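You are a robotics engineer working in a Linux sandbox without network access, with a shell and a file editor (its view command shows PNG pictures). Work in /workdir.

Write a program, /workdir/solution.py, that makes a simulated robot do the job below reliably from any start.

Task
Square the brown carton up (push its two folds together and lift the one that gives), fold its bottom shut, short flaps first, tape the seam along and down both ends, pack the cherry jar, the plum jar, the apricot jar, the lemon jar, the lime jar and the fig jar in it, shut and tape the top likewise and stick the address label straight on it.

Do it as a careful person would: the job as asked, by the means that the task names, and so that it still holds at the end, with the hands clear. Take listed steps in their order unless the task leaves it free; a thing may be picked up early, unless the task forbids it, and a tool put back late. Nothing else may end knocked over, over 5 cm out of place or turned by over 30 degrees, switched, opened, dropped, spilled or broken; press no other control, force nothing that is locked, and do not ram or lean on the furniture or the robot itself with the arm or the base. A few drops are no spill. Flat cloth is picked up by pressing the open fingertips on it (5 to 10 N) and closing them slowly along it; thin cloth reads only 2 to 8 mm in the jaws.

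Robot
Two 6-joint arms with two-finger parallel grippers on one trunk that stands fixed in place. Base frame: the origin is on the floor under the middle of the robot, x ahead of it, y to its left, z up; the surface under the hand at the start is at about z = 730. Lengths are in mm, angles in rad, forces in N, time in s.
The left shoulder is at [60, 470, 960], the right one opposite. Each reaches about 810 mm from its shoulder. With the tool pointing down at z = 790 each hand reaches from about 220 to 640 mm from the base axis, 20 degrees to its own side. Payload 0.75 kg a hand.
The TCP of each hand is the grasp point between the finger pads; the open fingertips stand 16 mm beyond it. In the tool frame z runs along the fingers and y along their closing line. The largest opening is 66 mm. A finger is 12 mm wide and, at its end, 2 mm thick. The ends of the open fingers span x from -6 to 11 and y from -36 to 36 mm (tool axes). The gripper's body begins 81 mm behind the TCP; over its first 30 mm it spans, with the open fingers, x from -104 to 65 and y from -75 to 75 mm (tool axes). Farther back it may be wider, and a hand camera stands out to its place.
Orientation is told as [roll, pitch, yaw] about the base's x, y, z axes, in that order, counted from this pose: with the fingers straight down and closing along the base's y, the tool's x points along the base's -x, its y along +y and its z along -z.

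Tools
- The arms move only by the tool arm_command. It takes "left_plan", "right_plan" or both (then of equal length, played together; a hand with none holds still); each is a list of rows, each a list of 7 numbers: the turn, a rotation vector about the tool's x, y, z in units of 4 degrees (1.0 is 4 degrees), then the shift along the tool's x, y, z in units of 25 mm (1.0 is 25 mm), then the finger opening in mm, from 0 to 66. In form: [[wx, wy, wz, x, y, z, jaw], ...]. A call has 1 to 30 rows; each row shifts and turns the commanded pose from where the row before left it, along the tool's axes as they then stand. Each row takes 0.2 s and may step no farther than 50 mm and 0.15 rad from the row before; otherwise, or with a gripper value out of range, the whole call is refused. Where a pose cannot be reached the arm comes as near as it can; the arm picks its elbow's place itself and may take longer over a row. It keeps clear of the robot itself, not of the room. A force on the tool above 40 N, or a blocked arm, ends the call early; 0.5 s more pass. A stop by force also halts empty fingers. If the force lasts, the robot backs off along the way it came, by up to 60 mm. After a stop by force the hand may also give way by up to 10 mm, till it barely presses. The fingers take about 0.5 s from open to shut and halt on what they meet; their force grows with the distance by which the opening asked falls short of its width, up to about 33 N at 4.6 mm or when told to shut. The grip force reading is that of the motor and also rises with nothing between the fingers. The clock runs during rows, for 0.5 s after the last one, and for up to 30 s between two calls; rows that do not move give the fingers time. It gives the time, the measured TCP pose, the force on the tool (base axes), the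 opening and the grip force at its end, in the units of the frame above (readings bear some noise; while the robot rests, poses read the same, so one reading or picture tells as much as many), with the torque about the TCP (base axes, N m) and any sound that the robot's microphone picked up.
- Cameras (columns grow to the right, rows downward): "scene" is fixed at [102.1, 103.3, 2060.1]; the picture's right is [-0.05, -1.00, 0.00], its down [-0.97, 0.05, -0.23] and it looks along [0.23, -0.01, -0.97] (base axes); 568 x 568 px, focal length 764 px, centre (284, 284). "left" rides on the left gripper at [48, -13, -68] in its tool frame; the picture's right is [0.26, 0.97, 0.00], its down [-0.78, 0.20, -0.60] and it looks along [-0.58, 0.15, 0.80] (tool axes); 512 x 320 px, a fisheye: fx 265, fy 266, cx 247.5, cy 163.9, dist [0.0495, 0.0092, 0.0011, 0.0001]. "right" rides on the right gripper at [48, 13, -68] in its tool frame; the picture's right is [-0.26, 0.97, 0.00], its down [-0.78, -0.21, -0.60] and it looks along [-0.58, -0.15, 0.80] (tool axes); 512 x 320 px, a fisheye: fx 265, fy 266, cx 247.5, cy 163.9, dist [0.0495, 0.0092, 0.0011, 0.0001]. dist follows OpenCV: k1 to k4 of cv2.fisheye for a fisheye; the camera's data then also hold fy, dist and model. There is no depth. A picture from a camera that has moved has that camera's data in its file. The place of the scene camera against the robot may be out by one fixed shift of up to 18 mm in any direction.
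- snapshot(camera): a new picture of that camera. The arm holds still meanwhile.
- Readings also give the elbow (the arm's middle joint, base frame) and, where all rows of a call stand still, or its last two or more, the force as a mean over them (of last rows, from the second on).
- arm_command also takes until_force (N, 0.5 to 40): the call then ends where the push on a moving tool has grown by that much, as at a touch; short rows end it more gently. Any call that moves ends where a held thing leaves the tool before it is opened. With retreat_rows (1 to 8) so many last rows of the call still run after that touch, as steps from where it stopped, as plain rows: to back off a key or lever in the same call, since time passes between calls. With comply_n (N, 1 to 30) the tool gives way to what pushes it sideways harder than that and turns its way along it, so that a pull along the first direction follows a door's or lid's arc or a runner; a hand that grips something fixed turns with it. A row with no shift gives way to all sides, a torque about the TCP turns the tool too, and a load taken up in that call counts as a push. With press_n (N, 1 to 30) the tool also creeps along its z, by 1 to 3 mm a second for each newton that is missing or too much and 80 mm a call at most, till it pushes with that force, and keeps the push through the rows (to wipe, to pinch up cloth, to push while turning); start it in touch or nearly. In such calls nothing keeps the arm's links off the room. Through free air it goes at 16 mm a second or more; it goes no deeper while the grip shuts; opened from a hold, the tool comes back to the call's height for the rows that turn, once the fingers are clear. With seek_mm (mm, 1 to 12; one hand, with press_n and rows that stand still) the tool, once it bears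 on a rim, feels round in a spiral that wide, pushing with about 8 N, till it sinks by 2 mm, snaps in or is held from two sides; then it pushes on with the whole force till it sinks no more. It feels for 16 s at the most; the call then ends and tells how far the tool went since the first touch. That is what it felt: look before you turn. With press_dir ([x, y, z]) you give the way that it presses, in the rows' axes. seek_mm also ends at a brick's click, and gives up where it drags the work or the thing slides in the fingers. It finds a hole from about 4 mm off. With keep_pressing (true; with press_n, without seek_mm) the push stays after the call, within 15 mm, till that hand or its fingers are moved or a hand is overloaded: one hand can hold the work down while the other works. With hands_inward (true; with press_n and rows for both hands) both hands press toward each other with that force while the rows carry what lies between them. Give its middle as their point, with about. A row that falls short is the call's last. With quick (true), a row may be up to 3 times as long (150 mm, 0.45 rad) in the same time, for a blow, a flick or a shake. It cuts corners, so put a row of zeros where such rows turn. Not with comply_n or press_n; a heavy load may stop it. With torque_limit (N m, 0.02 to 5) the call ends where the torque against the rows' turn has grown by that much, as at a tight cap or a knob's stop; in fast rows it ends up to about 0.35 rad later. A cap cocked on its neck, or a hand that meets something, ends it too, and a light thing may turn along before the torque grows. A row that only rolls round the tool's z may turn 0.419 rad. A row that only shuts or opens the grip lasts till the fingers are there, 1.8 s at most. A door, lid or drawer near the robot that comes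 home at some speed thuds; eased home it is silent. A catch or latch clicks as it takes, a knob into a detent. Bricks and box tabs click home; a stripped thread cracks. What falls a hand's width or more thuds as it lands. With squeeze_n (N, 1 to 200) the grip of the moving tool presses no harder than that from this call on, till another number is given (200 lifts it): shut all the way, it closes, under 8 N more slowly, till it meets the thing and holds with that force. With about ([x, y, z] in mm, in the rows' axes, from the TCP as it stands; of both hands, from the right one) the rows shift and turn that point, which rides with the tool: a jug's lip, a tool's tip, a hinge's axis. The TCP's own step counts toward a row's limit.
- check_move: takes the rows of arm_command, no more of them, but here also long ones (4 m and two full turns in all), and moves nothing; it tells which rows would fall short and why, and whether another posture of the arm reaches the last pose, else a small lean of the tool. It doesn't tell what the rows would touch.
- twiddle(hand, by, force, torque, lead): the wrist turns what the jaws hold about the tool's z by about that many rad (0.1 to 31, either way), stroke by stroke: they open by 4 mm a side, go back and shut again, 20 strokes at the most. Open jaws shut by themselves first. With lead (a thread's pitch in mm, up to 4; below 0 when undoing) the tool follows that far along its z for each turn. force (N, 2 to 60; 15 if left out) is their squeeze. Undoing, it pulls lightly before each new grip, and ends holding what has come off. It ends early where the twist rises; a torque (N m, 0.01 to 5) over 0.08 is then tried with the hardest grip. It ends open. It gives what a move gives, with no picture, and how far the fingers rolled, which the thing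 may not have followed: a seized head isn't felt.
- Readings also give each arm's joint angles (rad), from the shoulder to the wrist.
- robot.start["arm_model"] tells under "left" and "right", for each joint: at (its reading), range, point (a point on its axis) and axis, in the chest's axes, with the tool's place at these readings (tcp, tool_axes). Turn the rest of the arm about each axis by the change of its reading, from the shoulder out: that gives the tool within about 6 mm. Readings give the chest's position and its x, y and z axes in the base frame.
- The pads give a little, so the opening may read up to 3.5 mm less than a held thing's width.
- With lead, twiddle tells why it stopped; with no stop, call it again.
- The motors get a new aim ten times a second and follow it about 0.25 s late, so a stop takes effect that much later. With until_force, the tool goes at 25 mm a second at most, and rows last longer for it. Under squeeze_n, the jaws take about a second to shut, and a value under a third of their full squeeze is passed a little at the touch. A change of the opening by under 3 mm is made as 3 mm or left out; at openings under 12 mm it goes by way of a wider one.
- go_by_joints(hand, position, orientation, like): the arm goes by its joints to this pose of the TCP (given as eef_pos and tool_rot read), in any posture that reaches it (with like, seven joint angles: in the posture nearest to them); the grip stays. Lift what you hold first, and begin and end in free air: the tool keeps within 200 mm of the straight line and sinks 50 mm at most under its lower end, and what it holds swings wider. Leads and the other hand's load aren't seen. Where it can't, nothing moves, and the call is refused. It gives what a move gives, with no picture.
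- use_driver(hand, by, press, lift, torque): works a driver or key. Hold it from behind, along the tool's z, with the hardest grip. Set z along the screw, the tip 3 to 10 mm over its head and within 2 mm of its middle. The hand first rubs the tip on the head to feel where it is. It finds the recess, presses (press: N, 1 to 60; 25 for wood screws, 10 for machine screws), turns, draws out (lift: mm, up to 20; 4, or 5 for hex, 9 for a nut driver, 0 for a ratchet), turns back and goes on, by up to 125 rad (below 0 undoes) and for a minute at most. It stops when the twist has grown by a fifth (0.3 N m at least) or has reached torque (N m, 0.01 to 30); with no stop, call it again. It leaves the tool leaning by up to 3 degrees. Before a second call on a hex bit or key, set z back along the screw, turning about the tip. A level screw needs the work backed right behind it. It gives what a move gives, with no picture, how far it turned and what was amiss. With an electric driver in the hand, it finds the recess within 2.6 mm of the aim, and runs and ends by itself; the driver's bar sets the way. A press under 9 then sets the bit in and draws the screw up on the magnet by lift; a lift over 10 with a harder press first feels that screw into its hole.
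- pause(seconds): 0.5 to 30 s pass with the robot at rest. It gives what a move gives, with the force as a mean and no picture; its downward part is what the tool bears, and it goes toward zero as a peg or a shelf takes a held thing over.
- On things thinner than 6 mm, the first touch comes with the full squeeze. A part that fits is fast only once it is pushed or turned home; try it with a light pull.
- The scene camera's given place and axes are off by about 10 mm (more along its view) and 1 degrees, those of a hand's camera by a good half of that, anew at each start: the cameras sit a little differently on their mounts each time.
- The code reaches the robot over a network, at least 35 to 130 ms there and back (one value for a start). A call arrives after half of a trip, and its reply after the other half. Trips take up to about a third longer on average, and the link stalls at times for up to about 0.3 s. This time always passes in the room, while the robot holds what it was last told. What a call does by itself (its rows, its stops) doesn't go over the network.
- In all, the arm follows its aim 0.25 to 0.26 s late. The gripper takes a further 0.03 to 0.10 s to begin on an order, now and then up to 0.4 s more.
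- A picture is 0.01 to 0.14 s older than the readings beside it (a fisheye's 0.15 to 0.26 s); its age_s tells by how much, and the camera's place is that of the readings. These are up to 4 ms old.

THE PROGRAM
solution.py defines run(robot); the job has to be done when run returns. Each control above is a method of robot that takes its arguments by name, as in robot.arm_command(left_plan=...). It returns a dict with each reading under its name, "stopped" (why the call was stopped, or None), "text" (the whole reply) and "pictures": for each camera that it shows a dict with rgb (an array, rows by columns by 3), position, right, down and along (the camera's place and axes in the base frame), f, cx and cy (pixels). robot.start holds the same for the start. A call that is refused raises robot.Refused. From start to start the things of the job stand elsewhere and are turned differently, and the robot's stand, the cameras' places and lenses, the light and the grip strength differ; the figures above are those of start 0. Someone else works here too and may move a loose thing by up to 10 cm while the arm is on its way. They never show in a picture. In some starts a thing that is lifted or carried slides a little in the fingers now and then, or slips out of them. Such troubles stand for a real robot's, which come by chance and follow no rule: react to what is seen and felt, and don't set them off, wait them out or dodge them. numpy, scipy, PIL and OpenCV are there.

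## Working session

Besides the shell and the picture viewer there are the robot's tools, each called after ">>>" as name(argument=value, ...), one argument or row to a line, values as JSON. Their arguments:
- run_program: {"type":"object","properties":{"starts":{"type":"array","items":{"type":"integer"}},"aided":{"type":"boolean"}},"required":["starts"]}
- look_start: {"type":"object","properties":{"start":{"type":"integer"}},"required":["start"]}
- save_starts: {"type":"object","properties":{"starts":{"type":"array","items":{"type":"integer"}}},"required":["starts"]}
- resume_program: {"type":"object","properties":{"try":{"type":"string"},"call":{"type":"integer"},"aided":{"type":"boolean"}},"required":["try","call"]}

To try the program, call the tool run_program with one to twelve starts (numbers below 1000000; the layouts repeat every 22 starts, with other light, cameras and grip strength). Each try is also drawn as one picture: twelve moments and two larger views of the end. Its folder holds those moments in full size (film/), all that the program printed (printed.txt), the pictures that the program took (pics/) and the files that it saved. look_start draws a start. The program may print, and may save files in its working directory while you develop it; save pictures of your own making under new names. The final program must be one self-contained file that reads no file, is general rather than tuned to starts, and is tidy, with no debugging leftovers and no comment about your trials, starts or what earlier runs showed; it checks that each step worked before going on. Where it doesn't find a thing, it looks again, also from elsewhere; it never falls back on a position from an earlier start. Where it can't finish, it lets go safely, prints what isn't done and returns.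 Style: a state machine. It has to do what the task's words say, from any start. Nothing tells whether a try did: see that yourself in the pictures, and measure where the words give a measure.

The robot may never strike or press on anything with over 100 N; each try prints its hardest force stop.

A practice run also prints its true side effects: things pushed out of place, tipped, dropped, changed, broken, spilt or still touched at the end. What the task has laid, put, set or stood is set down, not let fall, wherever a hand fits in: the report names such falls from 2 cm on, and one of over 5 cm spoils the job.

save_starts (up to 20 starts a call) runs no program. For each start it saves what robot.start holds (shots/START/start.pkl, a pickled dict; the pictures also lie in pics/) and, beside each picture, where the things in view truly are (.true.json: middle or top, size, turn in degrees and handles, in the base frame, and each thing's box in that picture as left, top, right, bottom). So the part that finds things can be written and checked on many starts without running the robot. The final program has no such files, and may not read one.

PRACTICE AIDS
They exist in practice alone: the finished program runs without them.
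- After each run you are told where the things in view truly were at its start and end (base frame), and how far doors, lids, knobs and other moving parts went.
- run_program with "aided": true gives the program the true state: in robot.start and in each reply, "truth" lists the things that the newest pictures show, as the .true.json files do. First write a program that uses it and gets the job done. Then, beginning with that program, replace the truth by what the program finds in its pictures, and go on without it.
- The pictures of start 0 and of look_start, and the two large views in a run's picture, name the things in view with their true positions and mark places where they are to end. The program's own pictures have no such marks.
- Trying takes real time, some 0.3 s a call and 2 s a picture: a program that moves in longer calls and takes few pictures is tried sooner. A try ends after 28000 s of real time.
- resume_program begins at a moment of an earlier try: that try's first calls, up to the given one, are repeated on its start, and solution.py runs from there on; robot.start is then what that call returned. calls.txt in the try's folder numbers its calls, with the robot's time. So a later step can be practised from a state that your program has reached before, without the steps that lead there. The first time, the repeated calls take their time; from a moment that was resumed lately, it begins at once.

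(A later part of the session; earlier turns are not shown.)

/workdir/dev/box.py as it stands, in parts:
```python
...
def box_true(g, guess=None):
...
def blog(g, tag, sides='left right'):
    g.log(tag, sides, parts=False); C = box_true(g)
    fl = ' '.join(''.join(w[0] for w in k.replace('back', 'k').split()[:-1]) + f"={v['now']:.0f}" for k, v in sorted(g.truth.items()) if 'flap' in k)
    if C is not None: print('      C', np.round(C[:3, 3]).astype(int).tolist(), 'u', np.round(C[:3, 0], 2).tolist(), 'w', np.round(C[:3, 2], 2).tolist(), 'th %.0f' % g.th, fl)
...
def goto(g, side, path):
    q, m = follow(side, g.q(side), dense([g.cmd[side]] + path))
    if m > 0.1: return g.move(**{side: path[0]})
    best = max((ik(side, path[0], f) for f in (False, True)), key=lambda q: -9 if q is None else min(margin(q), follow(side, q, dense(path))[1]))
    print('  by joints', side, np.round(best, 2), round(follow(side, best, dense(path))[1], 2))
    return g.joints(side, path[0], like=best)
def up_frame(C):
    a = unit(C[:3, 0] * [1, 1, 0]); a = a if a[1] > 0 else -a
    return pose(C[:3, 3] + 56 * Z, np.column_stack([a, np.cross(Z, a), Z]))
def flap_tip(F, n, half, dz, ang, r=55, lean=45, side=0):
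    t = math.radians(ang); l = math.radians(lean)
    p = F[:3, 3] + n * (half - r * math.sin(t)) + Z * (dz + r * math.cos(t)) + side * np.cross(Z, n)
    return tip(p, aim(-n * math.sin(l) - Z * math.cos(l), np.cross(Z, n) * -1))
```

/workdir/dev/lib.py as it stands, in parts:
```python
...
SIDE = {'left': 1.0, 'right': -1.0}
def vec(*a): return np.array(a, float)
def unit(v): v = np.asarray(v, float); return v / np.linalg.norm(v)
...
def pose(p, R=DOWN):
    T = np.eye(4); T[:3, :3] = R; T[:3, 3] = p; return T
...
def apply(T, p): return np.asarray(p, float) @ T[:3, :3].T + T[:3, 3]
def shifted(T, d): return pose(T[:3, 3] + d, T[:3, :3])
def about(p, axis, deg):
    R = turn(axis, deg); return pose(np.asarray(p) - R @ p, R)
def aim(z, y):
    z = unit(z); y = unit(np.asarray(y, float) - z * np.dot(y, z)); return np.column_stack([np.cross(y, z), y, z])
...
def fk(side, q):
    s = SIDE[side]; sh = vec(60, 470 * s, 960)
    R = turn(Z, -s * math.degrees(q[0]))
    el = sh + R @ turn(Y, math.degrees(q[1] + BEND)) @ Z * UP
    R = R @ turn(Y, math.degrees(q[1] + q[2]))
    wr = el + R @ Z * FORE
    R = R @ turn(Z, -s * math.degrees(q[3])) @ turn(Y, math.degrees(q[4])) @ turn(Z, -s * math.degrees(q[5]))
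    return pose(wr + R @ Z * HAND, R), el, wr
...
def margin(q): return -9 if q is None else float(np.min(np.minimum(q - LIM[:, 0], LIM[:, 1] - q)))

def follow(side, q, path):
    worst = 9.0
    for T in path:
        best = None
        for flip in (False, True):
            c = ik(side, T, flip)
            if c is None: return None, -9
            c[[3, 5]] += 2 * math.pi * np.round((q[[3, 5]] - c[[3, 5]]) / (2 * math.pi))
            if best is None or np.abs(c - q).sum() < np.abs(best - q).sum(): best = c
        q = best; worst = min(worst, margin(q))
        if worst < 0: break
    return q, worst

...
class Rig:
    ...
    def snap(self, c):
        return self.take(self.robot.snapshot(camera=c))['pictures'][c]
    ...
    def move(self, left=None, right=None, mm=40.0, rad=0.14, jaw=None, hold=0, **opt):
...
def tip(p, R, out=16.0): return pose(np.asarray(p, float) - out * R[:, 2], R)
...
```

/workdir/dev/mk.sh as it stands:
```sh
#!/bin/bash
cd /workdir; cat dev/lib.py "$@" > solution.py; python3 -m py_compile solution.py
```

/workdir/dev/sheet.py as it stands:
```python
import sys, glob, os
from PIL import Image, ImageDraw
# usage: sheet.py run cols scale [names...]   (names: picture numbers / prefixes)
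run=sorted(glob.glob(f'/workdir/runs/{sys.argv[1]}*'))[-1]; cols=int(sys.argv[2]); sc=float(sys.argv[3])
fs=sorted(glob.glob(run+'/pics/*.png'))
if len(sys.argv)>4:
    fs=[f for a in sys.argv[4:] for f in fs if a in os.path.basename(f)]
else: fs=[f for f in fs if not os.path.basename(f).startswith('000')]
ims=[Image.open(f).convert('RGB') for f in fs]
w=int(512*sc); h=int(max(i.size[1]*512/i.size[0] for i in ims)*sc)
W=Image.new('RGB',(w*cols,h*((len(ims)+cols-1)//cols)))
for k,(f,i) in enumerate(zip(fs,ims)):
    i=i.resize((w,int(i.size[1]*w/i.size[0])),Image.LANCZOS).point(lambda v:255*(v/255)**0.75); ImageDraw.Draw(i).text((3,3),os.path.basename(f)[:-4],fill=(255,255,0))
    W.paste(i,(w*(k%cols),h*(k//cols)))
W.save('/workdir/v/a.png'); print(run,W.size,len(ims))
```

>>> resume_program(
  try="019_start0",
  call=41,
  aided=true,
)

```text
start 0: the program ran to its end; ended at 105 s after 16 calls; force stops 0; side effects: none; picture: runs/020_start0/film.png
truly, at the start (base frame, mm): cherry jar middle [352.0, -91.0, 753.0], turned 42.0 degrees; brown carton inside top [357.0, 255.0, 808.0], turned -90.0 degrees; plum jar middle [296.0, -181.0, 753.0], turned 144.0 degrees; apricot jar middle [512.0, -121.0, 753.0], turned -179.0 degrees; lemon jar middle [577.0, 97.0, 753.0], turned -28.0 degrees; lime jar middle [504.0, -38.0, 753.0], turned -81.0 degrees; fig jar middle [438.0, -191.0, 753.0], turned 176.0 degrees; address label middle [624.0, -114.0, 805.0], turned -76.0 degrees; brown carton back wall middle [406.0, 105.0, 741.0], turned to 178.0 degrees (shut 90.0, open 0.0); brown carton back bottom flap middle [312.0, 105.0, 741.0], turned to 0.0 degrees (shut 90.0, open 0.0); brown carton right wall middle [406.0, 75.0, 734.0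], turned to 2.0 degrees (shut 90.0, open 0.0); brown carton right bottom flap middle [316.0, 75.0, 734.0], turned to -0.0 degrees (shut 90.0, open 0.0); brown carton back top flap middle [500.0, 105.0, 741.0], turned to 0.0 degrees (shut 90.0, open 0.0); brown carton left wall middle [407.0, 285.0, 738.0], turned to 2.0 degrees (shut 90.0, open 0.0); brown carton front bottom flap middle [313.0, 255.0, 732.0], turned to 0.0 degrees (shut 90.0, open 0.0); brown carton left bottom flap middle [317.0, 285.0, 738.0], turned to 0.0 degrees (shut 90.0, open 0.0)
truly, at the end (base frame, mm): brown carton middle [333.0, 109.0, 861.0], turned -49.0 degrees; cherry jar middle [352.0, -91.0, 753.0], turned 42.0 degrees; brown carton inside top [391.0, 159.0, 911.0], turned -49.0 degrees; plum jar middle [296.0, -181.0, 753.0], turned 144.0 degrees; apricot jar middle [512.0, -121.0, 753.0], turned -179.0 degrees; lemon jar middle [577.0, 97.0, 753.0], turned -28.0 degrees; lime jar middle [504.0, -38.0, 753.0], turned -81.0 degrees; fig jar middle [438.0, -191.0, 753.0], turned 176.0 degrees; address label middle [624.0, -114.0, 805.0], turned -76.0 degrees; brown carton front bottom flap middle [332.0, 108.0, 955.0], turned to -1.3 degrees (shut 90.0, open 0.0); brown carton left bottom flap middle [339.0, 204.0, 951.0], turned to 0.1 degrees (shut 90.0, open 0.0); brown carton back bottom flap middle [485.0, 138.0, 955.0], turned to -3.4 degrees (shut 90.0, open 0.0); brown carton left wall middle [339.0, 204.0, 861.0], turned to 58.8 degrees (shut 90.0, open 0.0); brown carton right bottom flap middle [477.0, 42.0, 951.0], turned to 1.3 degrees (shut 90.0, open 0.0); brown carton back wall middle [483.0, 137.0, 861.0], turned to 121.2 degrees (shut 90.0, open 0.0); brown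 carton right wall middle [477.0, 41.0, 861.0], turned to 58.8 degrees (shut 90.0, open 0.0)
truly, parts that move: brown carton back wall turns from 90 (shut) to 0 (open) degrees: 178 at the start, 92.4 to 178 on the way, 121.2 at the end; brown carton back bottom flap turns from 90 (shut) to 0 (open) degrees: 0 at the start, -13.4 to 0.4 on the way, -3.4 at the end; brown carton right wall turns from 90 (shut) to 0 (open) degrees: 2 at the start, 2 to 87.6 on the way, 58.8 at the end; brown carton right bottom flap turns from 90 (shut) to 0 (open) degrees: -0 at the start, -0 to 5.3 on the way, 1.3 at the end; brown carton back top flap turns from 90 (shut) to 0 (open) degrees: 0 at the start, 0 to 0.7 on the way, 0.7 at the end; brown carton left wall turns from 90 (shut) to 0 (open) degrees: 2 at the start, 2 to 87.6 on the way, 58.8 at the end; brown carton front bottom flap turns from 90 (shut) to 0 (open) degrees: 0 at the start, -1.9 to 0.1 on the way, -1.3 at the end; brown carton left bottom flap turns from 90 (shut) to 0 (open) degrees: 0 at the start, 0 to 4.6 on the way, 0.1 at the end
[69] start | L [303, 328, 1053] e[0, 0, 0] 0.0d F[6, -2, 1] g45 | R [299, -249, 1007] e[0, 0, 0] 0.0d F[1, 1, 0] g0
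      C [358, 140, 861] u [0.59, 0.81, 0.0] w [-0.0, 0.0, -1.0] th 81 kb=-2 fb=0 lb=-0 rb=-0
left [ 0.42  0.57 -0.71]
right [-0.42 -0.57 -0.71]
[80] 30 | L [412, 217, 964] e[2, 6, -8] 1.2d F[9, -2, -2] g0 | R [302, 65, 975] e[-3, -3, 3] 0.6d F[-4, -7, -1] g0
      C [366, 131, 861] u [0.06, 1.0, -0.0] w [0.0, -0.0, -1.0] th 51 kb=-2 fb=-1 lb=5 rb=5
[81] 60 | L [400, 202, 946] e[2, 7, -5] 1.2d F[8, -1, 0] g0 | R [316, 82, 961] e[-2, -3, 9] 0.9d F[-4, -8, 5] g0
      C [364, 131, 861] u [-0.16, 0.99, -0.0] w [0.0, -0.0, -1.0] th 35 kb=-2 fb=-1 lb=3 rb=3
[83] 90 | L [396, 194, 933] e[1, 5, 9] 1.1d F[3, 2, 3] g0 | R [322, 90, 936] e[0, -1, 12] 1.4d F[-2, -5, 6] g0
      C [362, 138, 861] u [-0.24, 0.97, -0.0] w [0.0, 0.0, -1.0] th 29 kb=-2 fb=-1 lb=2 rb=3
[86] 30 | L [408, 213, 962] e[-3, 2, -10] 1.5d F[-2, 1, -4] g0 | R [308, 67, 956] e[2, -1, -16] 1.4d F[3, 8, -2] g0
      C [361, 138, 885] u [-0.26, 0.97, 0.02] w [-0.0, 0.02, -1.0] th 50 kb=-2 fb=-1 lb=2 rb=1
[88] 110 | L [398, 194, 928] e[2, 3, 23] 1.9d F[0, 8, 20] g0 | R [325, 90, 933] e[5, 2, 27] 3.0d F[0, -2, 12] g0
      C [365, 137, 861] u [-0.26, 0.96, -0.0] w [0.0, -0.0, -1.0] th 29 kb=-4 fb=-2 lb=1 rb=3
[90] 130 | L [407, 197, 927] e[5, -2, 38] 4.1d F[-6, 6, 28] g0 | R [318, 79, 895] e[3, -1, 6] 1.1d F[0, 1, 2] g0
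      C [367, 134, 862] u [-0.26, 0.97, -0.0] w [-0.03, -0.01, -1.0] th 35 kb=-4 fb=-1 lb=1 rb=1
[93] 20 | L [413, 220, 966] e[-3, 2, -10] 1.5d F[-1, 0, -4] g0 | R [302, 61, 961] e[1, 0, -15] 1.2d F[2, 5, -1] g0
      C [406, 120, 863] u [-0.68, 0.73, 0.02] w [-0.0, 0.03, -1.0] th 58 kb=-4 fb=-1 lb=0 rb=1
[94] up | L [431, 243, 1034] e[-2, 2, -14] 1.7d F[0, 0, -3] g0 | R [283, 37, 1030] e[0, -1, -18] 1.6d F[0, -1, -2] g0
      C [408, 123, 861] u [-0.65, 0.76, -0.0] w [0.0, 0.0, -1.0] th 59 kb=-3 fb=-1 lb=0 rb=1
[105] later | L [431, 244, 1039] e[-1, 3, -9] 1.2d F[1, -1, -2] g0 | R [283, 38, 1036] e[-1, 0, -13] 1.3d F[1, 1, -3] g0
      C [408, 123, 861] u [-0.65, 0.76, -0.0] w [0.0, 0.0, -1.0] th 59 kb=-3 fb=-1 lb=0 rb=1
```

```bash
cd /workdir
cat > dev/e13.py <<'E'
def wall_normal(g, s):
    t = math.radians(g.th); C = g.C
    return s * unit(C[:3, :3] @ vec(math.sin(t), math.cos(t), 0) * [1, 1, 0])
def prefold(g, s, ang, side='left'):
    C = g.C; n = wall_normal(g, s); H = apply(C, vec(105 * s, 0, -52)); ax = np.cross(n, Z)
    y = n if n[1] > 0 else -n
    T = pose(H + 60 * Z, aim(-Z, y))
    P = [about(H, ax, a) @ T for a in np.linspace(0, ang, 5)]
    g.jaw[side] = 40
    goto(g, side, [shifted(T, 70 * Z)] + P)
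    g.move(**{side: shifted(T, -6 * Z)}, mm=20, hold=1); g.move(**{side: T}, jaw=0, hold=3); blog(g, 'pinched', side)
    for p in P[1:]: g.move(**{side: p}, mm=10, rad=0.06); blog(g, 'rot', side); print('      M', g.r[side + '_moment'])
    g.snap('scene')
    g.move(**{side: P[3]}, mm=10, rad=0.06)
    g.move(**{side: P[3]}, jaw=40, hold=2); g.move(**{side: shifted(P[3], -70 * P[3][:3, 2])}, mm=20); blog(g, 'let go', side)
    g.move(**{side: shifted(T, 90 * Z)}); g.snap('scene'); box_true(g)
def run(robot):
    g = Rig(robot); g.snap('scene'); blog(g, 'start')
    prefold(g, 1, 45); prefold(g, -1, 45)
    F = up_frame(g.C); a = F[:3, 0]
    g.jaw = {'left': 0, 'right': 0}
    def at(s, ang): return flap_tip(F, SIDE[s] * a, 105, -4, ang)
    for s in SIDE:
        goto(g, s, [shifted(at(s, -10), 70 * Z), at(s, -10), at(s, 45), at(s, 125)])
    cur = -10
    g.move(left=at('left', cur), right=at('right', cur), mm=20)
    for ang in (45, 70, 90, 30, 110, 130, 20):
        A = np.linspace(cur, ang, 5)[1:]; cur = ang
        g.move(left=[at('left', x) for x in A], right=[at('right', x) for x in A], mm=10, hold=1); blog(g, f'{ang}')
        if ang in (90, 130): g.snap('scene')
    g.move(left=shifted(at('left', -10), 70 * Z), right=shifted(at('right', -10), 70 * Z)); g.snap('scene'); blog(g, 'up')
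E
sh dev/mk.sh dev/box.py dev/e13.py
```

```text
(no output)
```

>>> resume_program(
  try="019_start0",
  call=41,
  aided=true,
)

```text
start 0: the program ran to its end; ended at 127 s after 41 calls; force stops 0; side effects: none; picture: runs/021_start0/film.png
truly, at the start (base frame, mm): cherry jar middle [352.0, -91.0, 753.0], turned 42.0 degrees; brown carton inside top [357.0, 255.0, 808.0], turned -90.0 degrees; plum jar middle [296.0, -181.0, 753.0], turned 144.0 degrees; apricot jar middle [512.0, -121.0, 753.0], turned -179.0 degrees; lemon jar middle [577.0, 97.0, 753.0], turned -28.0 degrees; lime jar middle [504.0, -38.0, 753.0], turned -81.0 degrees; fig jar middle [438.0, -191.0, 753.0], turned 176.0 degrees; address label middle [624.0, -114.0, 805.0], turned -76.0 degrees; brown carton back wall middle [406.0, 105.0, 741.0], turned to 178.0 degrees (shut 90.0, open 0.0); brown carton back bottom flap middle [312.0, 105.0, 741.0], turned to 0.0 degrees (shut 90.0, open 0.0); brown carton right wall middle [406.0, 75.0, 734.0], turned to 2.0 degrees (shut 90.0, open 0.0); brown carton right bottom flap middle [316.0, 75.0, 734.0], turned to -0.0 degrees (shut 90.0, open 0.0); brown carton back top flap middle [500.0, 105.0, 741.0], turned to 0.0 degrees (shut 90.0, open 0.0); brown carton left wall middle [407.0, 285.0, 738.0], turned to 2.0 degrees (shut 90.0, open 0.0); brown carton front bottom flap middle [313.0, 255.0, 732.0], turned to 0.0 degrees (shut 90.0, open 0.0); brown carton left bottom flap middle [317.0, 285.0, 738.0], turned to 0.0 degrees (shut 90.0, open 0.0)
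truly, at the end (base frame, mm): brown carton middle [295.0, 206.0, 861.0], turned -137.0 degrees; cherry jar middle [352.0, -91.0, 753.0], turned 42.0 degrees; brown carton inside top [348.0, 151.0, 911.0], turned -137.0 degrees; plum jar middle [296.0, -181.0, 753.0], turned 144.0 degrees; apricot jar middle [512.0, -121.0, 753.0], turned -179.0 degrees; lemon jar middle [577.0, 97.0, 753.0], turned -28.0 degrees; lime jar middle [504.0, -38.0, 753.0], turned -81.0 degrees; fig jar middle [438.0, -191.0, 753.0], turned 176.0 degrees; address label middle [624.0, -114.0, 805.0], turned -76.0 degrees; brown carton right bottom flap middle [294.0, 98.0, 929.0], turned to 65.7 degrees (shut 90.0, open 0.0); brown carton left bottom flap middle [397.0, 199.0, 929.0], turned to 65.3 degrees (shut 90.0, open 0.0); brown carton back bottom flap middle [398.0, 89.0, 955.0], turned to -3.8 degrees (shut 90.0, open 0.0); brown carton right wall middle [268.0, 75.0, 861.0], turned to 87.4 degrees (shut 90.0, open 0.0); brown carton front bottom flap middle [294.0, 207.0, 955.0], turned to -1.5 degrees (shut 90.0, open 0.0); brown carton left wall middle [423.0, 222.0, 861.0], turned to 87.4 degrees (shut 90.0, open 0.0); brown carton back wall middle [396.0, 90.0, 861.0], turned to 92.6 degrees (shut 90.0, open 0.0)
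truly, parts that move: brown carton back wall turns from 90 (shut) to 0 (open) degrees: 178 at the start, 92.5 to 178 on the way, 92.6 at the end; brown carton back bottom flap turns from 90 (shut) to 0 (open) degrees: 0 at the start, -6.4 to 0 on the way, -3.8 at the end; brown carton right wall turns from 90 (shut) to 0 (open) degrees: 2 at the start, 2 to 87.5 on the way, 87.4 at the end; brown carton right bottom flap turns from 90 (shut) to 0 (open) degrees: -0 at the start, -0.4 to 122.9 on the way, 65.7 at the end; brown carton back top flap turns from 90 (shut) to 0 (open) degrees: 0 at the start, 0 to 0 on the way, 0 at the end; brown carton left wall turns from 90 (shut) to 0 (open) degrees: 2 at the start, 2 to 87.5 on the way, 87.4 at the end; brown carton front bottom flap turns from 90 (shut) to 0 (open) degrees: 0 at the start, -5.8 to 0.1 on the way, -1.5 at the end; brown carton left bottom flap turns from 90 (shut) to 0 (open) degrees: 0 at the start, 0 to 121 on the way, 65.3 at the end
 [-0.0, -0.0, -1.0] th 80 kb=-2 fb=-1 lb=17 rb=10 rt=-0
      M [0.51, 0.16, 0.01]
[94] rot | L [282, 84, 970] e[0, 1, 2] 1.3d F[2, -3, 4] g2
      C [345, 141, 862] u [0.75, 0.66, -0.01] w [0.0, -0.02, -1.0] th 80 kb=-2 fb=-1 lb=17 rb=20 rt=-0
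      M [0.4, 0.0, 0.01]
[96] rot | L [291, 91, 970] e[1, 2, 8] 1.6d F[0, 0, 2] g2
      C [346, 142, 866] u [0.73, 0.69, -0.02] w [0.02, -0.05, -1.0] th 79 kb=-4 fb=-1 lb=17 rb=30 rt=-0
      M [0.28, -0.25, 0.1]
[97] rot | L [298, 96, 962] e[1, 1, 7] 1.7d F[0, 0, 4] g3
      C [347, 143, 866] u [0.72, 0.69, -0.01] w [0.03, -0.05, -1.0] th 79 kb=-6 fb=-1 lb=17 rb=41 rt=-0
      M [0.42, -0.16, 0.13]
[102] let go | L [319, 115, 1008] e[-2, 2, -13] 1.7d F[0, 0, -3] g40
      C [350, 147, 861] u [0.76, 0.65, -0.0] w [-0.0, -0.0, -1.0] th 80 kb=-4 fb=-1 lb=17 rb=18 rt=-0
[113] 45 | L [415, 207, 959] e[6, 9, -4] 1.5d F[12, 1, 4] g0 | R [285, 94, 966] e[-6, -3, 3] 0.6d F[-6, -11, 2] g0
      C [343, 149, 861] u [0.74, 0.68, -0.0] w [0.0, -0.0, -1.0] th 82 kb=-5 fb=-3 lb=37 rb=46
[114] 70 | L [407, 199, 946] e[8, 10, 3] 1.7d F[14, 2, 8] g0 | R [292, 105, 951] e[-9, 0, 8] 0.9d F[-8, -11, 5] g0
      C [343, 150, 861] u [0.75, 0.66, 0.0] w [0.0, -0.0, -1.0] th 86 kb=-5 fb=-3 lb=63 rb=69
[116] 90 | L [402, 193, 937] e[6, 6, 12] 2.1d F[5, 2, 6] g0 | R [297, 110, 936] e[-6, 3, 12] 1.3d F[-4, 0, 5] g0
      C [343, 149, 861] u [0.75, 0.66, 0.0] w [0.0, -0.0, -1.0] th 87 kb=-4 fb=-2 lb=82 rb=90
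[118] 30 | L [413, 206, 973] e[-4, 2, 1] 0.3d F[-6, 1, -1] g0 | R [285, 90, 958] e[2, 1, -14] 1.4d F[2, 8, 0] g0
      C [340, 144, 861] u [0.72, 0.69, 0.0] w [0.0, -0.0, -1.0] th 87 kb=-4 fb=-2 lb=42 rb=56
[121] 110 | L [400, 190, 918] e[1, 1, 13] 1.3d F[0, -1, 7] g0 | R [303, 105, 919] e[2, 0, 13] 1.5d F[1, 2, 4] g0
      C [346, 149, 861] u [0.72, 0.69, 0.0] w [0.0, -0.0, -1.0] th 88 kb=-4 fb=-2 lb=107 rb=109
[123] 130 | L [401, 191, 906] e[-5, -4, 17] 1.0d F[-11, 0, 13] g0 | R [302, 100, 906] e[8, 2, 17] 2.3d F[4, 7, 10] g0
      C [346, 149, 861] u [0.72, 0.69, 0.0] w [0.0, -0.0, -1.0] th 88 kb=-4 fb=-2 lb=121 rb=123
[126] 20 | L [421, 213, 972] e[-3, 2, -4] 0.5d F[-5, 1, -2] g0 | R [278, 84, 960] e[2, 0, -16] 1.5d F[2, 8, -1] g0
      C [345, 148, 861] u [0.72, 0.69, -0.0] w [0.0, -0.0, -1.0] th 87 kb=-4 fb=-2 lb=65 rb=66
[127] up | L [442, 232, 1050] e[-4, 3, 2] 0.8d F[-9, 3, -2] g0 | R [254, 63, 1031] e[-1, -2, -18] 2.0d F[1, -1, -4] g0
      C [345, 148, 861] u [0.72, 0.69, -0.0] w [0.0, -0.0, -1.0] th 87 kb=-4 fb=-2 lb=65 rb=66
```

```bash
cd /workdir; head -44 $(ls -d runs/* | tail -1)/printed.txt | cut -c1-130
```

```text
[69] start | L [303, 328, 1053] e[0, 0, 0] 0.0d F[6, -2, 1] g45 | R [299, -249, 1007] e[0, 0, 0] 0.0d F[1, 1, 0] g0
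      C [358, 140, 861] u [0.59, 0.81, 0.0] w [-0.0, 0.0, -1.0] th 81 kb=-2 fb=0 lb=-0 rb=-0
[74] pinched | L [420, 226, 976] e[0, 2, 3] 0.9d F[-3, 2, 0] g2
      C [355, 141, 861] u [0.62, 0.78, 0.01] w [0.01, 0.0, -1.0] th 77 kb=-2 fb=0 lb=-0 lt=-0 rb=-0
[76] rot | L [414, 218, 975] e[2, 2, 3] 0.8d F[5, -4, 7] g2
      C [356, 140, 861] u [0.63, 0.78, 0.0] w [0.01, 0.0, -1.0] th 77 kb=-2 fb=0 lb=10 lt=-0 rb=-0
      M [-0.05, 0.21, 0.17]
[77] rot | L [405, 209, 975] e[1, 1, 6] 1.2d F[2, -1, 2] g2
      C [355, 140, 862] u [0.63, 0.78, 0.01] w [0.01, 0.01, -1.0] th 78 kb=-2 fb=-2 lb=19 lt=-0 rb=-0
      M [-0.43, 0.06, -0.02]
[79] rot | L [396, 201, 973] e[0, 0, 10] 1.9d F[1, -1, 3] g3
      C [354, 139, 863] u [0.64, 0.77, 0.02] w [0.01, 0.02, -1.0] th 78 kb=-2 fb=-4 lb=28 lt=-0 rb=-0
      M [-0.6, 0.09, -0.05]
[80] rot | L [390, 194, 965] e[0, 0, 10] 2.3d F[1, -2, 4] g3
      C [353, 139, 863] u [0.63, 0.77, 0.01] w [0.0, 0.01, -1.0] th 79 kb=-2 fb=-6 lb=38 lt=-0 rb=-0
      M [-0.7, 0.05, -0.04]
[85] let go | L [369, 176, 1010] e[0, 3, -11] 1.9d F[0, 1, -3] g40
      C [339, 142, 861] u [0.71, 0.7, 0.0] w [0.0, 0.0, -1.0] th 83 kb=-2 fb=-1 lb=17 lt=-0 rb=-0
[91] pinched | L [263, 72, 974] e[-1, 3, 1] 1.0d F[-3, 5, 0] g2
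      C [343, 142, 862] u [0.76, 0.65, -0.0] w [-0.01, 0.01, -1.0] th 81 kb=-2 fb=-1 lb=17 rb=-0 rt=-0
[93] rot | L [273, 76, 972] e[0, 0, 0] 1.1d F[3, -7, 6] g2
      C [344, 139, 861] u [0.75, 0.66, -0.01] w [-0.0, -0.0, -1.0] th 80 kb=-2 fb=-1 lb=17 rb=10 rt=-0
      M [0.51, 0.16, 0.01]
[94] rot | L [282, 84, 970] e[0, 1, 2] 1.3d F[2, -3, 4] g2
      C [345, 141, 862] u [0.75, 0.66, -0.01] w [0.0, -0.02, -1.0] th 80 kb=-2 fb=-1 lb=17 rb=20 rt=-0
      M [0.4, 0.0, 0.01]
[96] rot | L [291, 91, 970] e[1, 2, 8] 1.6d F[0, 0, 2] g2
      C [346, 142, 866] u [0.73, 0.69, -0.02] w [0.02, -0.05, -1.0] th 79 kb=-4 fb=-1 lb=17 rb=30 rt=-0
      M [0.28, -0.25, 0.1]
[97] rot | L [298, 96, 962] e[1, 1, 7] 1.7d F[0, 0, 4] g3
      C [347, 143, 866] u [0.72, 0.69, -0.01] w [0.03, -0.05, -1.0] th 79 kb=-6 fb=-1 lb=17 rb=41 rt=-0
      M [0.42, -0.16, 0.13]
[102] let go | L [319, 115, 1008] e[-2, 2, -13] 1.7d F[0, 0, -3] g40
      C [350, 147, 861] u [0.76, 0.65, -0.0] w [-0.0, -0.0, -1.0] th 80 kb=-4 fb=-1 lb=17 rb=18 rt=-0
[113] 45 | L [415, 207, 959] e[6, 9, -4] 1.5d F[12, 1, 4] g0 | R [285, 94, 966] e[-6, -3, 3] 0.6d F[-6, -11, 2] g0
      C [343, 149, 861] u [0.74, 0.68, -0.0] w [0.0, -0.0, -1.0] th 82 kb=-5 fb=-3 lb=37 rb=46
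[114] 70 | L [407, 199, 946] e[8, 10, 3] 1.7d F[14, 2, 8] g0 | R [292, 105, 951] e[-9, 0, 8] 0.9d F[-8, -11, 5] g0
      C [343, 150, 861] u [0.75, 0.66, 0.0] w [0.0, -0.0, -1.0] th 86 kb=-5 fb=-3 lb=63 rb=69
[116] 90 | L [402, 193, 937] e[6, 6, 12] 2.1d F[5, 2, 6] g0 | R [297, 110, 936] e[-6, 3, 12] 1.3d F[-4, 0, 5] g0
      C [343, 149, 861] u [0.75, 0.66, 0.0] w [0.0, -0.0, -1.0] th 87 kb=-4 fb=-2 lb=82 rb=90
[118] 30 | L [413, 206, 973] e[-4, 2, 1] 0.3d F[-6, 1, -1] g0 | R [285, 90, 958] e[2, 1, -14] 1.4d F[2, 8, 0] g0
      C [340, 144, 861] u [0.72, 0.69, 0.0] w [0.0, -0.0, -1.0] th 87 kb=-4 fb=-2 lb=42 rb=56
[121] 110 | L [400, 190, 918] e[1, 1, 13] 1.3d F[0, -1, 7] g0 | R [303, 105, 919] e[2, 0, 13] 1.5d F[1, 2, 4] g0
      C [346, 149, 861] u [0.72, 0.69, 0.0] w [0.0, -0.0, -1.0] th 88 kb=-4 fb=-2 lb=107 rb=109
```

```bash
cd /workdir; tail -1 runs/021_start0/calls.txt
cat > dev/e14.py <<'E'
def run(robot):
    g = Rig(robot); g.snap('scene'); blog(g, 'start')
    F = up_frame(g.C); a = F[:3, 0]; b = F[:3, 1]
    g.jaw = {'left': 0, 'right': 0}
    def at(s, ang, r=58):
        n = SIDE[s] * b; t = math.radians(ang)
        p = F[:3, 3] + n * (76 - r * math.sin(t)) + Z * (r * math.cos(t))
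        if s == 'left': R = aim(-n * math.sin(0.9) - Z * math.cos(0.9), a)
        else:
            d = unit(0.75 * a - 0.66 * n); R = aim(d * math.sin(0.8) - Z * math.cos(0.8), np.cross(Z, d))
        return tip(p, R)
    g.move(left=shifted(g.cmd['left'], 30 * Z), right=shifted(g.cmd['right'], 40 * Z))
    for s in SIDE:
        print(s, np.round(at(s, 0)[:3, 0], 2))
        goto(g, s, [shifted(at(s, -30), 90 * Z), at(s, -30), at(s, 45), at(s, 100)])
    cur = -30
    g.move(left=at('left', cur), right=at('right', cur), mm=20)
    for ang in (5, 20, 35, 55, 75, 90, 105, 20):
        A = np.linspace(cur, ang, 5)[1:]; cur = ang
        g.move(left=[at('left', x) for x in A], right=[at('right', x) for x in A], mm=10, hold=1); blog(g, f'{ang}')
        if ang in (35, 90): g.snap('scene')
    g.move(left=shifted(at('left', -10), 70 * Z), right=shifted(at('right', -10), 70 * Z)); g.snap('scene'); blog(g, 'up')
E
sh dev/mk.sh dev/box.py dev/e14.py
```

```text
82 127.1 s snapshot
```

>>> resume_program(
  try="021_start0",
  call=82,
  aided=true,
)

```text
start 0: the program ran to its end; ended at 151 s after 17 calls; force stops 3, the hardest at 48 N; side effects: pc carton front bottom is still touched; picture: runs/022_start0/film.png
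truly, at the start (base frame, mm): cherry jar middle [352.0, -91.0, 753.0], turned 42.0 degrees; brown carton inside top [357.0, 255.0, 808.0], turned -90.0 degrees; plum jar middle [296.0, -181.0, 753.0], turned 144.0 degrees; apricot jar middle [512.0, -121.0, 753.0], turned -179.0 degrees; lemon jar middle [577.0, 97.0, 753.0], turned -28.0 degrees; lime jar middle [504.0, -38.0, 753.0], turned -81.0 degrees; fig jar middle [438.0, -191.0, 753.0], turned 176.0 degrees; address label middle [624.0, -114.0, 805.0], turned -76.0 degrees; brown carton back wall middle [406.0, 105.0, 741.0], turned to 178.0 degrees (shut 90.0, open 0.0); brown carton back bottom flap middle [312.0, 105.0, 741.0], turned to 0.0 degrees (shut 90.0, open 0.0); brown carton right wall middle [406.0, 75.0, 734.0], turned to 2.0 degrees (shut 90.0, open 0.0); brown carton right bottom flap middle [316.0, 75.0, 734.0], turned to -0.0 degrees (shut 90.0, open 0.0); brown carton back top flap middle [500.0, 105.0, 741.0], turned to 0.0 degrees (shut 90.0, open 0.0); brown carton left wall middle [407.0, 285.0, 738.0], turned to 2.0 degrees (shut 90.0, open 0.0); brown carton front bottom flap middle [313.0, 255.0, 732.0], turned to 0.0 degrees (shut 90.0, open 0.0); brown carton left bottom flap middle [317.0, 285.0, 738.0], turned to 0.0 degrees (shut 90.0, open 0.0)
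truly, at the end (base frame, mm): brown carton middle [334.0, 160.0, 861.0], turned -136.0 degrees; cherry jar middle [352.0, -91.0, 753.0], turned 42.0 degrees; brown carton inside top [387.0, 105.0, 911.0], turned -136.0 degrees; plum jar middle [296.0, -181.0, 753.0], turned 144.0 degrees; apricot jar middle [512.0, -121.0, 753.0], turned -179.0 degrees; lemon jar middle [577.0, 97.0, 753.0], turned -28.0 degrees; lime jar middle [504.0, -38.0, 753.0], turned -81.0 degrees; fig jar middle [438.0, -191.0, 753.0], turned 176.0 degrees; address label middle [624.0, -114.0, 805.0], turned -76.0 degrees; brown carton front bottom flap middle [332.0, 162.0, 955.0], turned to -3.3 degrees (shut 90.0, open 0.0); brown carton right bottom flap middle [334.0, 53.0, 929.0], turned to 65.6 degrees (shut 90.0, open 0.0); brown carton left bottom flap middle [436.0, 154.0, 929.0], turned to 65.2 degrees (shut 90.0, open 0.0); brown carton back bottom flap middle [439.0, 45.0, 956.0], turned to -4.6 degrees (shut 90.0, open 0.0); brown carton back wall middle [437.0, 46.0, 862.0], turned to 91.9 degrees (shut 90.0, open 0.0); brown carton right wall middle [308.0, 29.0, 862.0], turned to 88.1 degrees (shut 90.0, open 0.0); brown carton left wall middle [462.0, 177.0, 862.0], turned to 88.1 degrees (shut 90.0, open 0.0)
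truly, parts that move: brown carton back wall turns from 90 (shut) to 0 (open) degrees: 178 at the start, 90 to 178 on the way, 91.9 at the end; brown carton back bottom flap turns from 90 (shut) to 0 (open) degrees: 0 at the start, -6.4 to 0.7 on the way, -4.6 at the end; brown carton right wall turns from 90 (shut) to 0 (open) degrees: 2 at the start, 2 to 90 on the way, 88.1 at the end; brown carton right bottom flap turns from 90 (shut) to 0 (open) degrees: -0 at the start, -0.4 to 122.9 on the way, 65.6 at the end; brown carton back top flap turns from 90 (shut) to 0 (open) degrees: 0 at the start, 0 to 0 on the way, 0 at the end; brown carton left wall turns from 90 (shut) to 0 (open) degrees: 2 at the start, 2 to 90 on the way, 88.1 at the end; brown carton front bottom flap turns from 90 (shut) to 0 (open) degrees: 0 at the start, -5.8 to 6.6 on the way, -3.3 at the end; brown carton left bottom flap turns from 90 (shut) to 0 (open) degrees: 0 at the start, 0 to 121 on the way, 65.2 at the end
.0] th 90 kb=-4 fb=6 lb=66 rb=66
  note: ['hardest press of base, trunk or arm so far: 47 N', 'stops so far: 3']
[142] 55 | L [321, 176, 1005] e[3, -2, 44] 5.8d F[-14, 12, 24] g0 | R [369, 115, 976] e[5, -1, 14] 1.3d F[1, 0, 2] g0
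      C [365, 123, 858] u [0.74, 0.68, 0.0] w [-0.01, 0.01, -1.0] th 90 kb=-4 fb=7 lb=66 rb=66
  note: ['hardest press of base, trunk or arm so far: 47 N', 'stops so far: 3']
[143] 75 | L [328, 167, 1002] e[5, -5, 60] 6.6d F[-17, 14, 28] g0 | R [363, 122, 957] e[5, 0, 14] 1.3d F[2, 2, 2] g0
      C [373, 113, 857] u [0.74, 0.68, 0.0] w [-0.0, 0.0, -1.0] th 90 kb=-4 fb=7 lb=66 rb=66
  note: ['hardest press of base, trunk or arm so far: 47 N', 'stops so far: 4, the hardest at 43 N', 'stopped in row 5 (left hand): the force on the tool passed its limit at 43 N (the readings are from after the stop); the commanded pose is now the measured one']
[145] 90 | L [336, 161, 1004] e[0, 0, 0] 0.0d F[-1, 2, 5] g0 | R [362, 125, 948] e[0, 0, 0] 0.0d F[-4, -5, 3] g0
      C [381, 108, 859] u [0.73, 0.68, -0.0] w [-0.0, 0.0, -1.0] th 90 kb=-2 fb=6 lb=66 rb=66
  note: ['hardest press of base, trunk or arm so far: 47 N', 'stops so far: 5, the hardest at 43 N', 'stopped in row 9 (left hand): the force on the tool passed its limit at 40 N (the readings are from after the stop); the commanded pose is now the measured one']
[148] 105 | L [338, 159, 1004] e[0, 0, 0] 0.0d F[-1, 1, 3] g0 | R [363, 126, 947] e[0, 0, 0] 0.0d F[-3, -5, 2] g0
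      C [382, 106, 859] u [0.73, 0.68, 0.0] w [-0.02, 0.02, -1.0] th 90 kb=1 fb=6 ft=-9 lb=65 rb=66
  note: ['hardest press of base, trunk or arm so far: 47 N', 'stops so far: 6, the hardest at 48 N', 'stopped in row 9 (left hand): the force on the tool passed its limit at 48 N (the readings are from after the stop); the commanded pose is now the measured one']
[150] 20 | L [337, 160, 1003] e[0, 0, 0] 0.0d F[0, 0, 6] g0 | R [359, 123, 943] e[0, 0, 0] 0.0d F[0, 1, 1] g0
      C [388, 100, 860] u [0.73, 0.68, -0.0] w [0.01, -0.02, -1.0] th 90 kb=-4 fb=2 lb=65 rb=66
  note: ["left hand out of reach, approached as far as the arm can: row 1 (row 1: the arm can't take that pose from this posture; short by 8.0 mm and 0.017 rad)", 'hardest press of base, trunk or arm so far: 47 N', 'stops so far: 6, the hardest at 48 N']
[151] up | L [328, 170, 1007] e[0, 0, 0] 0.0d F[4, -5, 1] g0 | R [368, 111, 951] e[0, 0, 0] 0.0d F[-1, 0, -3] g0
      C [385, 103, 861] u [0.72, 0.69, -0.0] w [0.01, -0.01, -1.0] th 88 kb=-5 fb=-3 lb=65 rb=66
```

```bash
cd /workdir; head -16 runs/022_start0/printed.txt | cut -c1-220; python3 dev/sheet.py 022 2 1.0
```

```text
[127] start | L [442, 232, 1051] e[0, 0, 0] 0.0d F[-9, 3, -4] g0 | R [254, 63, 1031] e[0, 0, 0] 0.0d F[0, 0, -4] g0
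      C [345, 148, 861] u [0.72, 0.69, -0.0] w [0.0, -0.0, -1.0] th 87 kb=-4 fb=-2 lb=65 rb=66
left [-0.43  0.45 -0.78]
  note: ['the left upper arm leant on something, up to 47 N', 'hardest press of base, trunk or arm so far: 47 N', 'stops so far: 1', 'stopped in row 12 (left hand): the arm was blocked (upper arm on something outside); t
right [-0.06 -0.69 -0.72]
  note: ['the left upper arm leant on something, up to 17 N', 'hardest press of base, trunk or arm so far: 47 N', 'stops so far: 1']
  note: ['the left upper arm leant on something, up to 44 N', 'hardest press of base, trunk or arm so far: 47 N', 'stops so far: 2', 'stopped in row 3 (left hand): the arm was blocked (upper arm on something outside); th
  note: ['the left upper arm leant on something, up to 45 N', 'hardest press of base, trunk or arm so far: 47 N', 'stops so far: 3', 'stopped in row 4 (left hand): the arm was blocked (upper arm on something outside); th
[136] 5 | L [290, 245, 1028] e[0, 0, 0] 0.0d F[0, 2, -3] g0 | R [414, 63, 1032] e[0, 0, 0] 0.0d F[-5, -4, -2] g0
      C [345, 148, 861] u [0.72, 0.69, -0.0] w [0.0, -0.0, -1.0] th 87 kb=-4 fb=-2 lb=65 rb=66
  note: ['the left upper arm leant on something, up to 15 N', 'hardest press of base, trunk or arm so far: 47 N', 'stops so far: 3']
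[138] 20 | L [301, 199, 1007] e[3, 0, 26] 3.3d F[-3, 7, 13] g0 | R [387, 95, 997] e[4, -1, 14] 1.4d F[2, 1, 3] g0
      C [346, 145, 861] u [0.74, 0.68, -0.0] w [0.0, -0.0, -1.0] th 90 kb=-4 fb=6 lb=66 rb=66
  note: ['hardest press of base, trunk or arm so far: 47 N', 'stops so far: 3']
[140] 35 | L [311, 188, 1006] e[3, -1, 31] 4.1d F[-8, 8, 17] g0 | R [376, 104, 987] e[3, -2, 11] 0.9d F[-2, -3, 0] g0
      C [356, 134, 860] u [0.74, 0.67, 0.0] w [-0.0, 0.0, -1.0] th 90 kb=-4 fb=6 lb=66 rb=66
/workdir/runs/022_start0 (1024, 1536) 5
```

View /workdir/v/a.png

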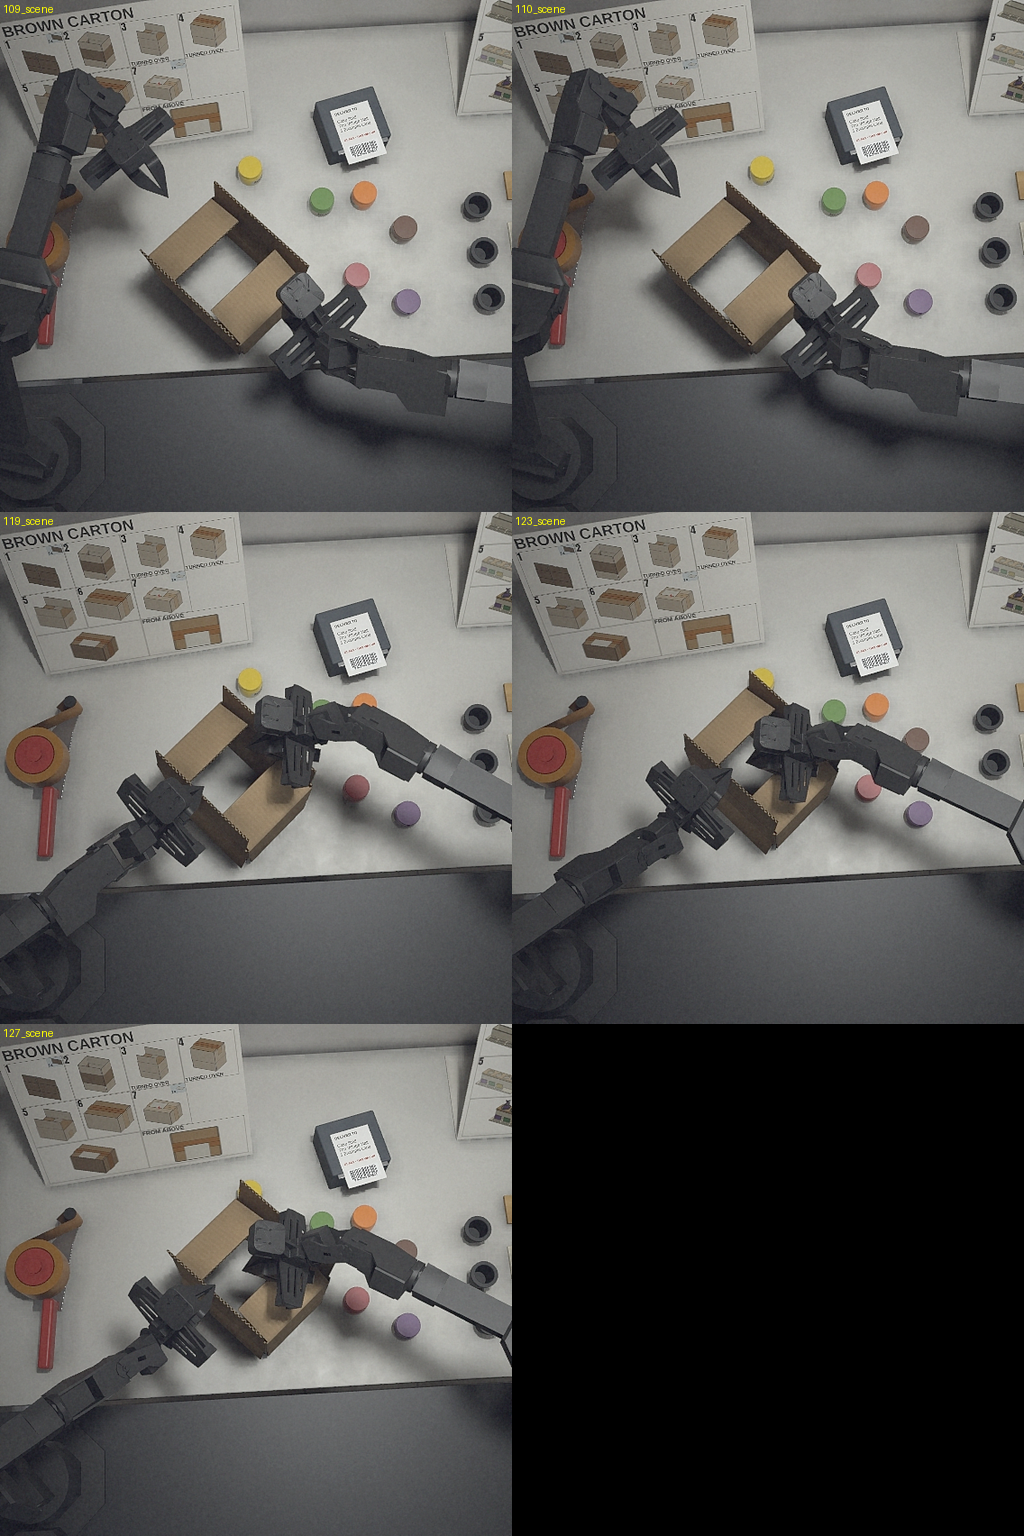

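```bash
cd /workdir; python3 - <<'E'
from PIL import Image
a=Image.open('shots/14/pics/000_scene.png').convert('RGB').resize((1000,1000),Image.LANCZOS).point(lambda v:255*(v/255)**0.6); a.save('v/a.png')
E
grep -n "row 12" runs/022_start0/printed.txt | cut -c150-500
```

```text
w 12 (left hand): the arm was blocked (upper arm on something outside); the commanded pose is now the measured one']
```

View /workdir/v/a.png

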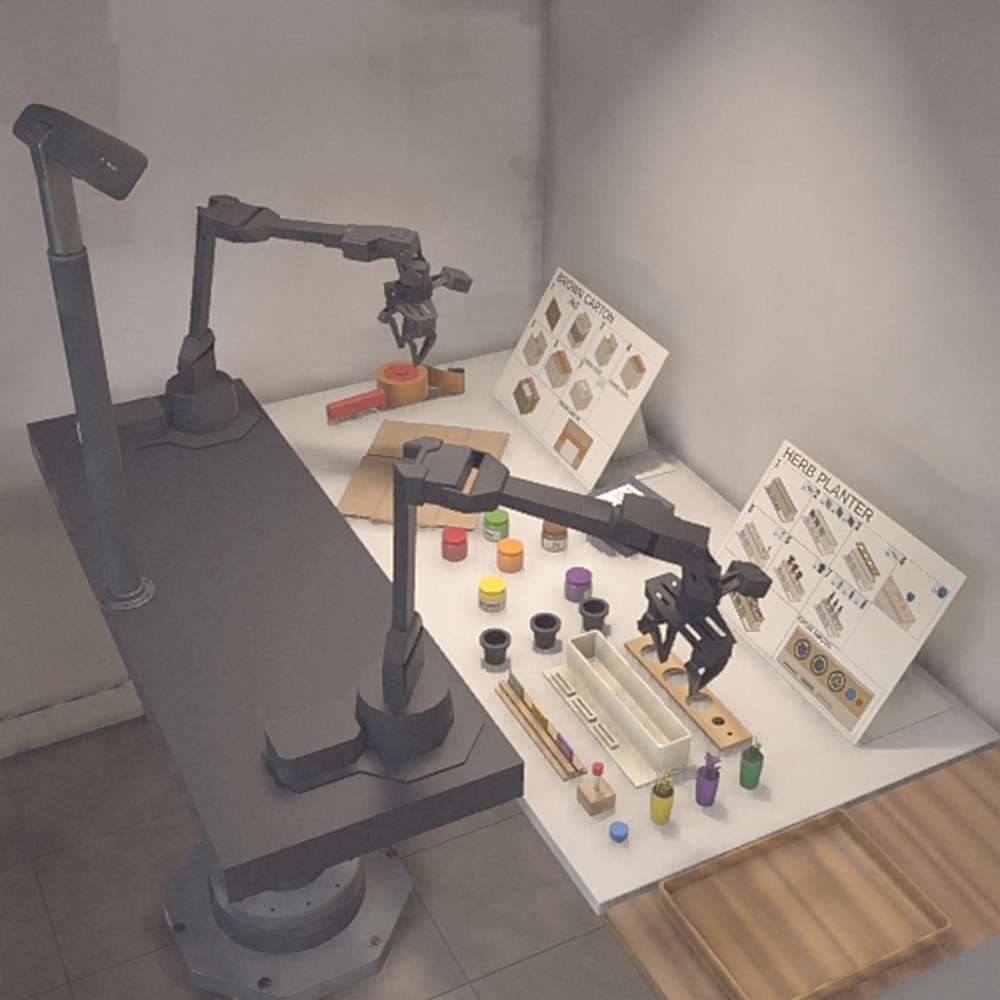

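```bash
cd /workdir
python3 - <<'E'
s=open('/workdir/dev/lib.py').read()
s=s.replace("""        q = best; worst = min(worst, margin(q))
""","""        q = best; worst = min(worst, margin(q), (530 - fk(side, q)[1][1]) / 100)
""")
open('/workdir/dev/lib.py','w').write(s)
s=open('/workdir/dev/e14.py').read()
s=s.replace("math.sin(0.9) - Z * math.cos(0.9)","math.sin(0.4) - Z * math.cos(0.4)").replace("shifted(at(s, -30), 90 * Z)","shifted(at(s, -22), 55 * Z)").replace("-30","-22")
s=s.replace("d = unit(0.75 * a - 0.66 * n); R = aim(d * math.sin(0.8) - Z * math.cos(0.8), np.cross(Z, d))","d = unit(0.6 * a - 0.8 * n); R = aim(d * math.sin(0.95) - Z * math.cos(0.95), np.cross(Z, d))")
s=s.replace("if s == 'left': R = aim(-n * math.sin(0.4) - Z * math.cos(0.4), a)","if s == 'left': l = 0.4 + 0.4 * max(0, math.sin(t)); R = aim(-n * math.sin(l) - Z * math.cos(l), a)")
s=s.replace("blog(g, f'{ang}')","blog(g, f'{ang}')\n        if g.r['stopped']: return")
open('/workdir/dev/e14.py','w').write(s)
E
sh dev/mk.sh dev/box.py dev/e14.py
```

```text
(no output)
```

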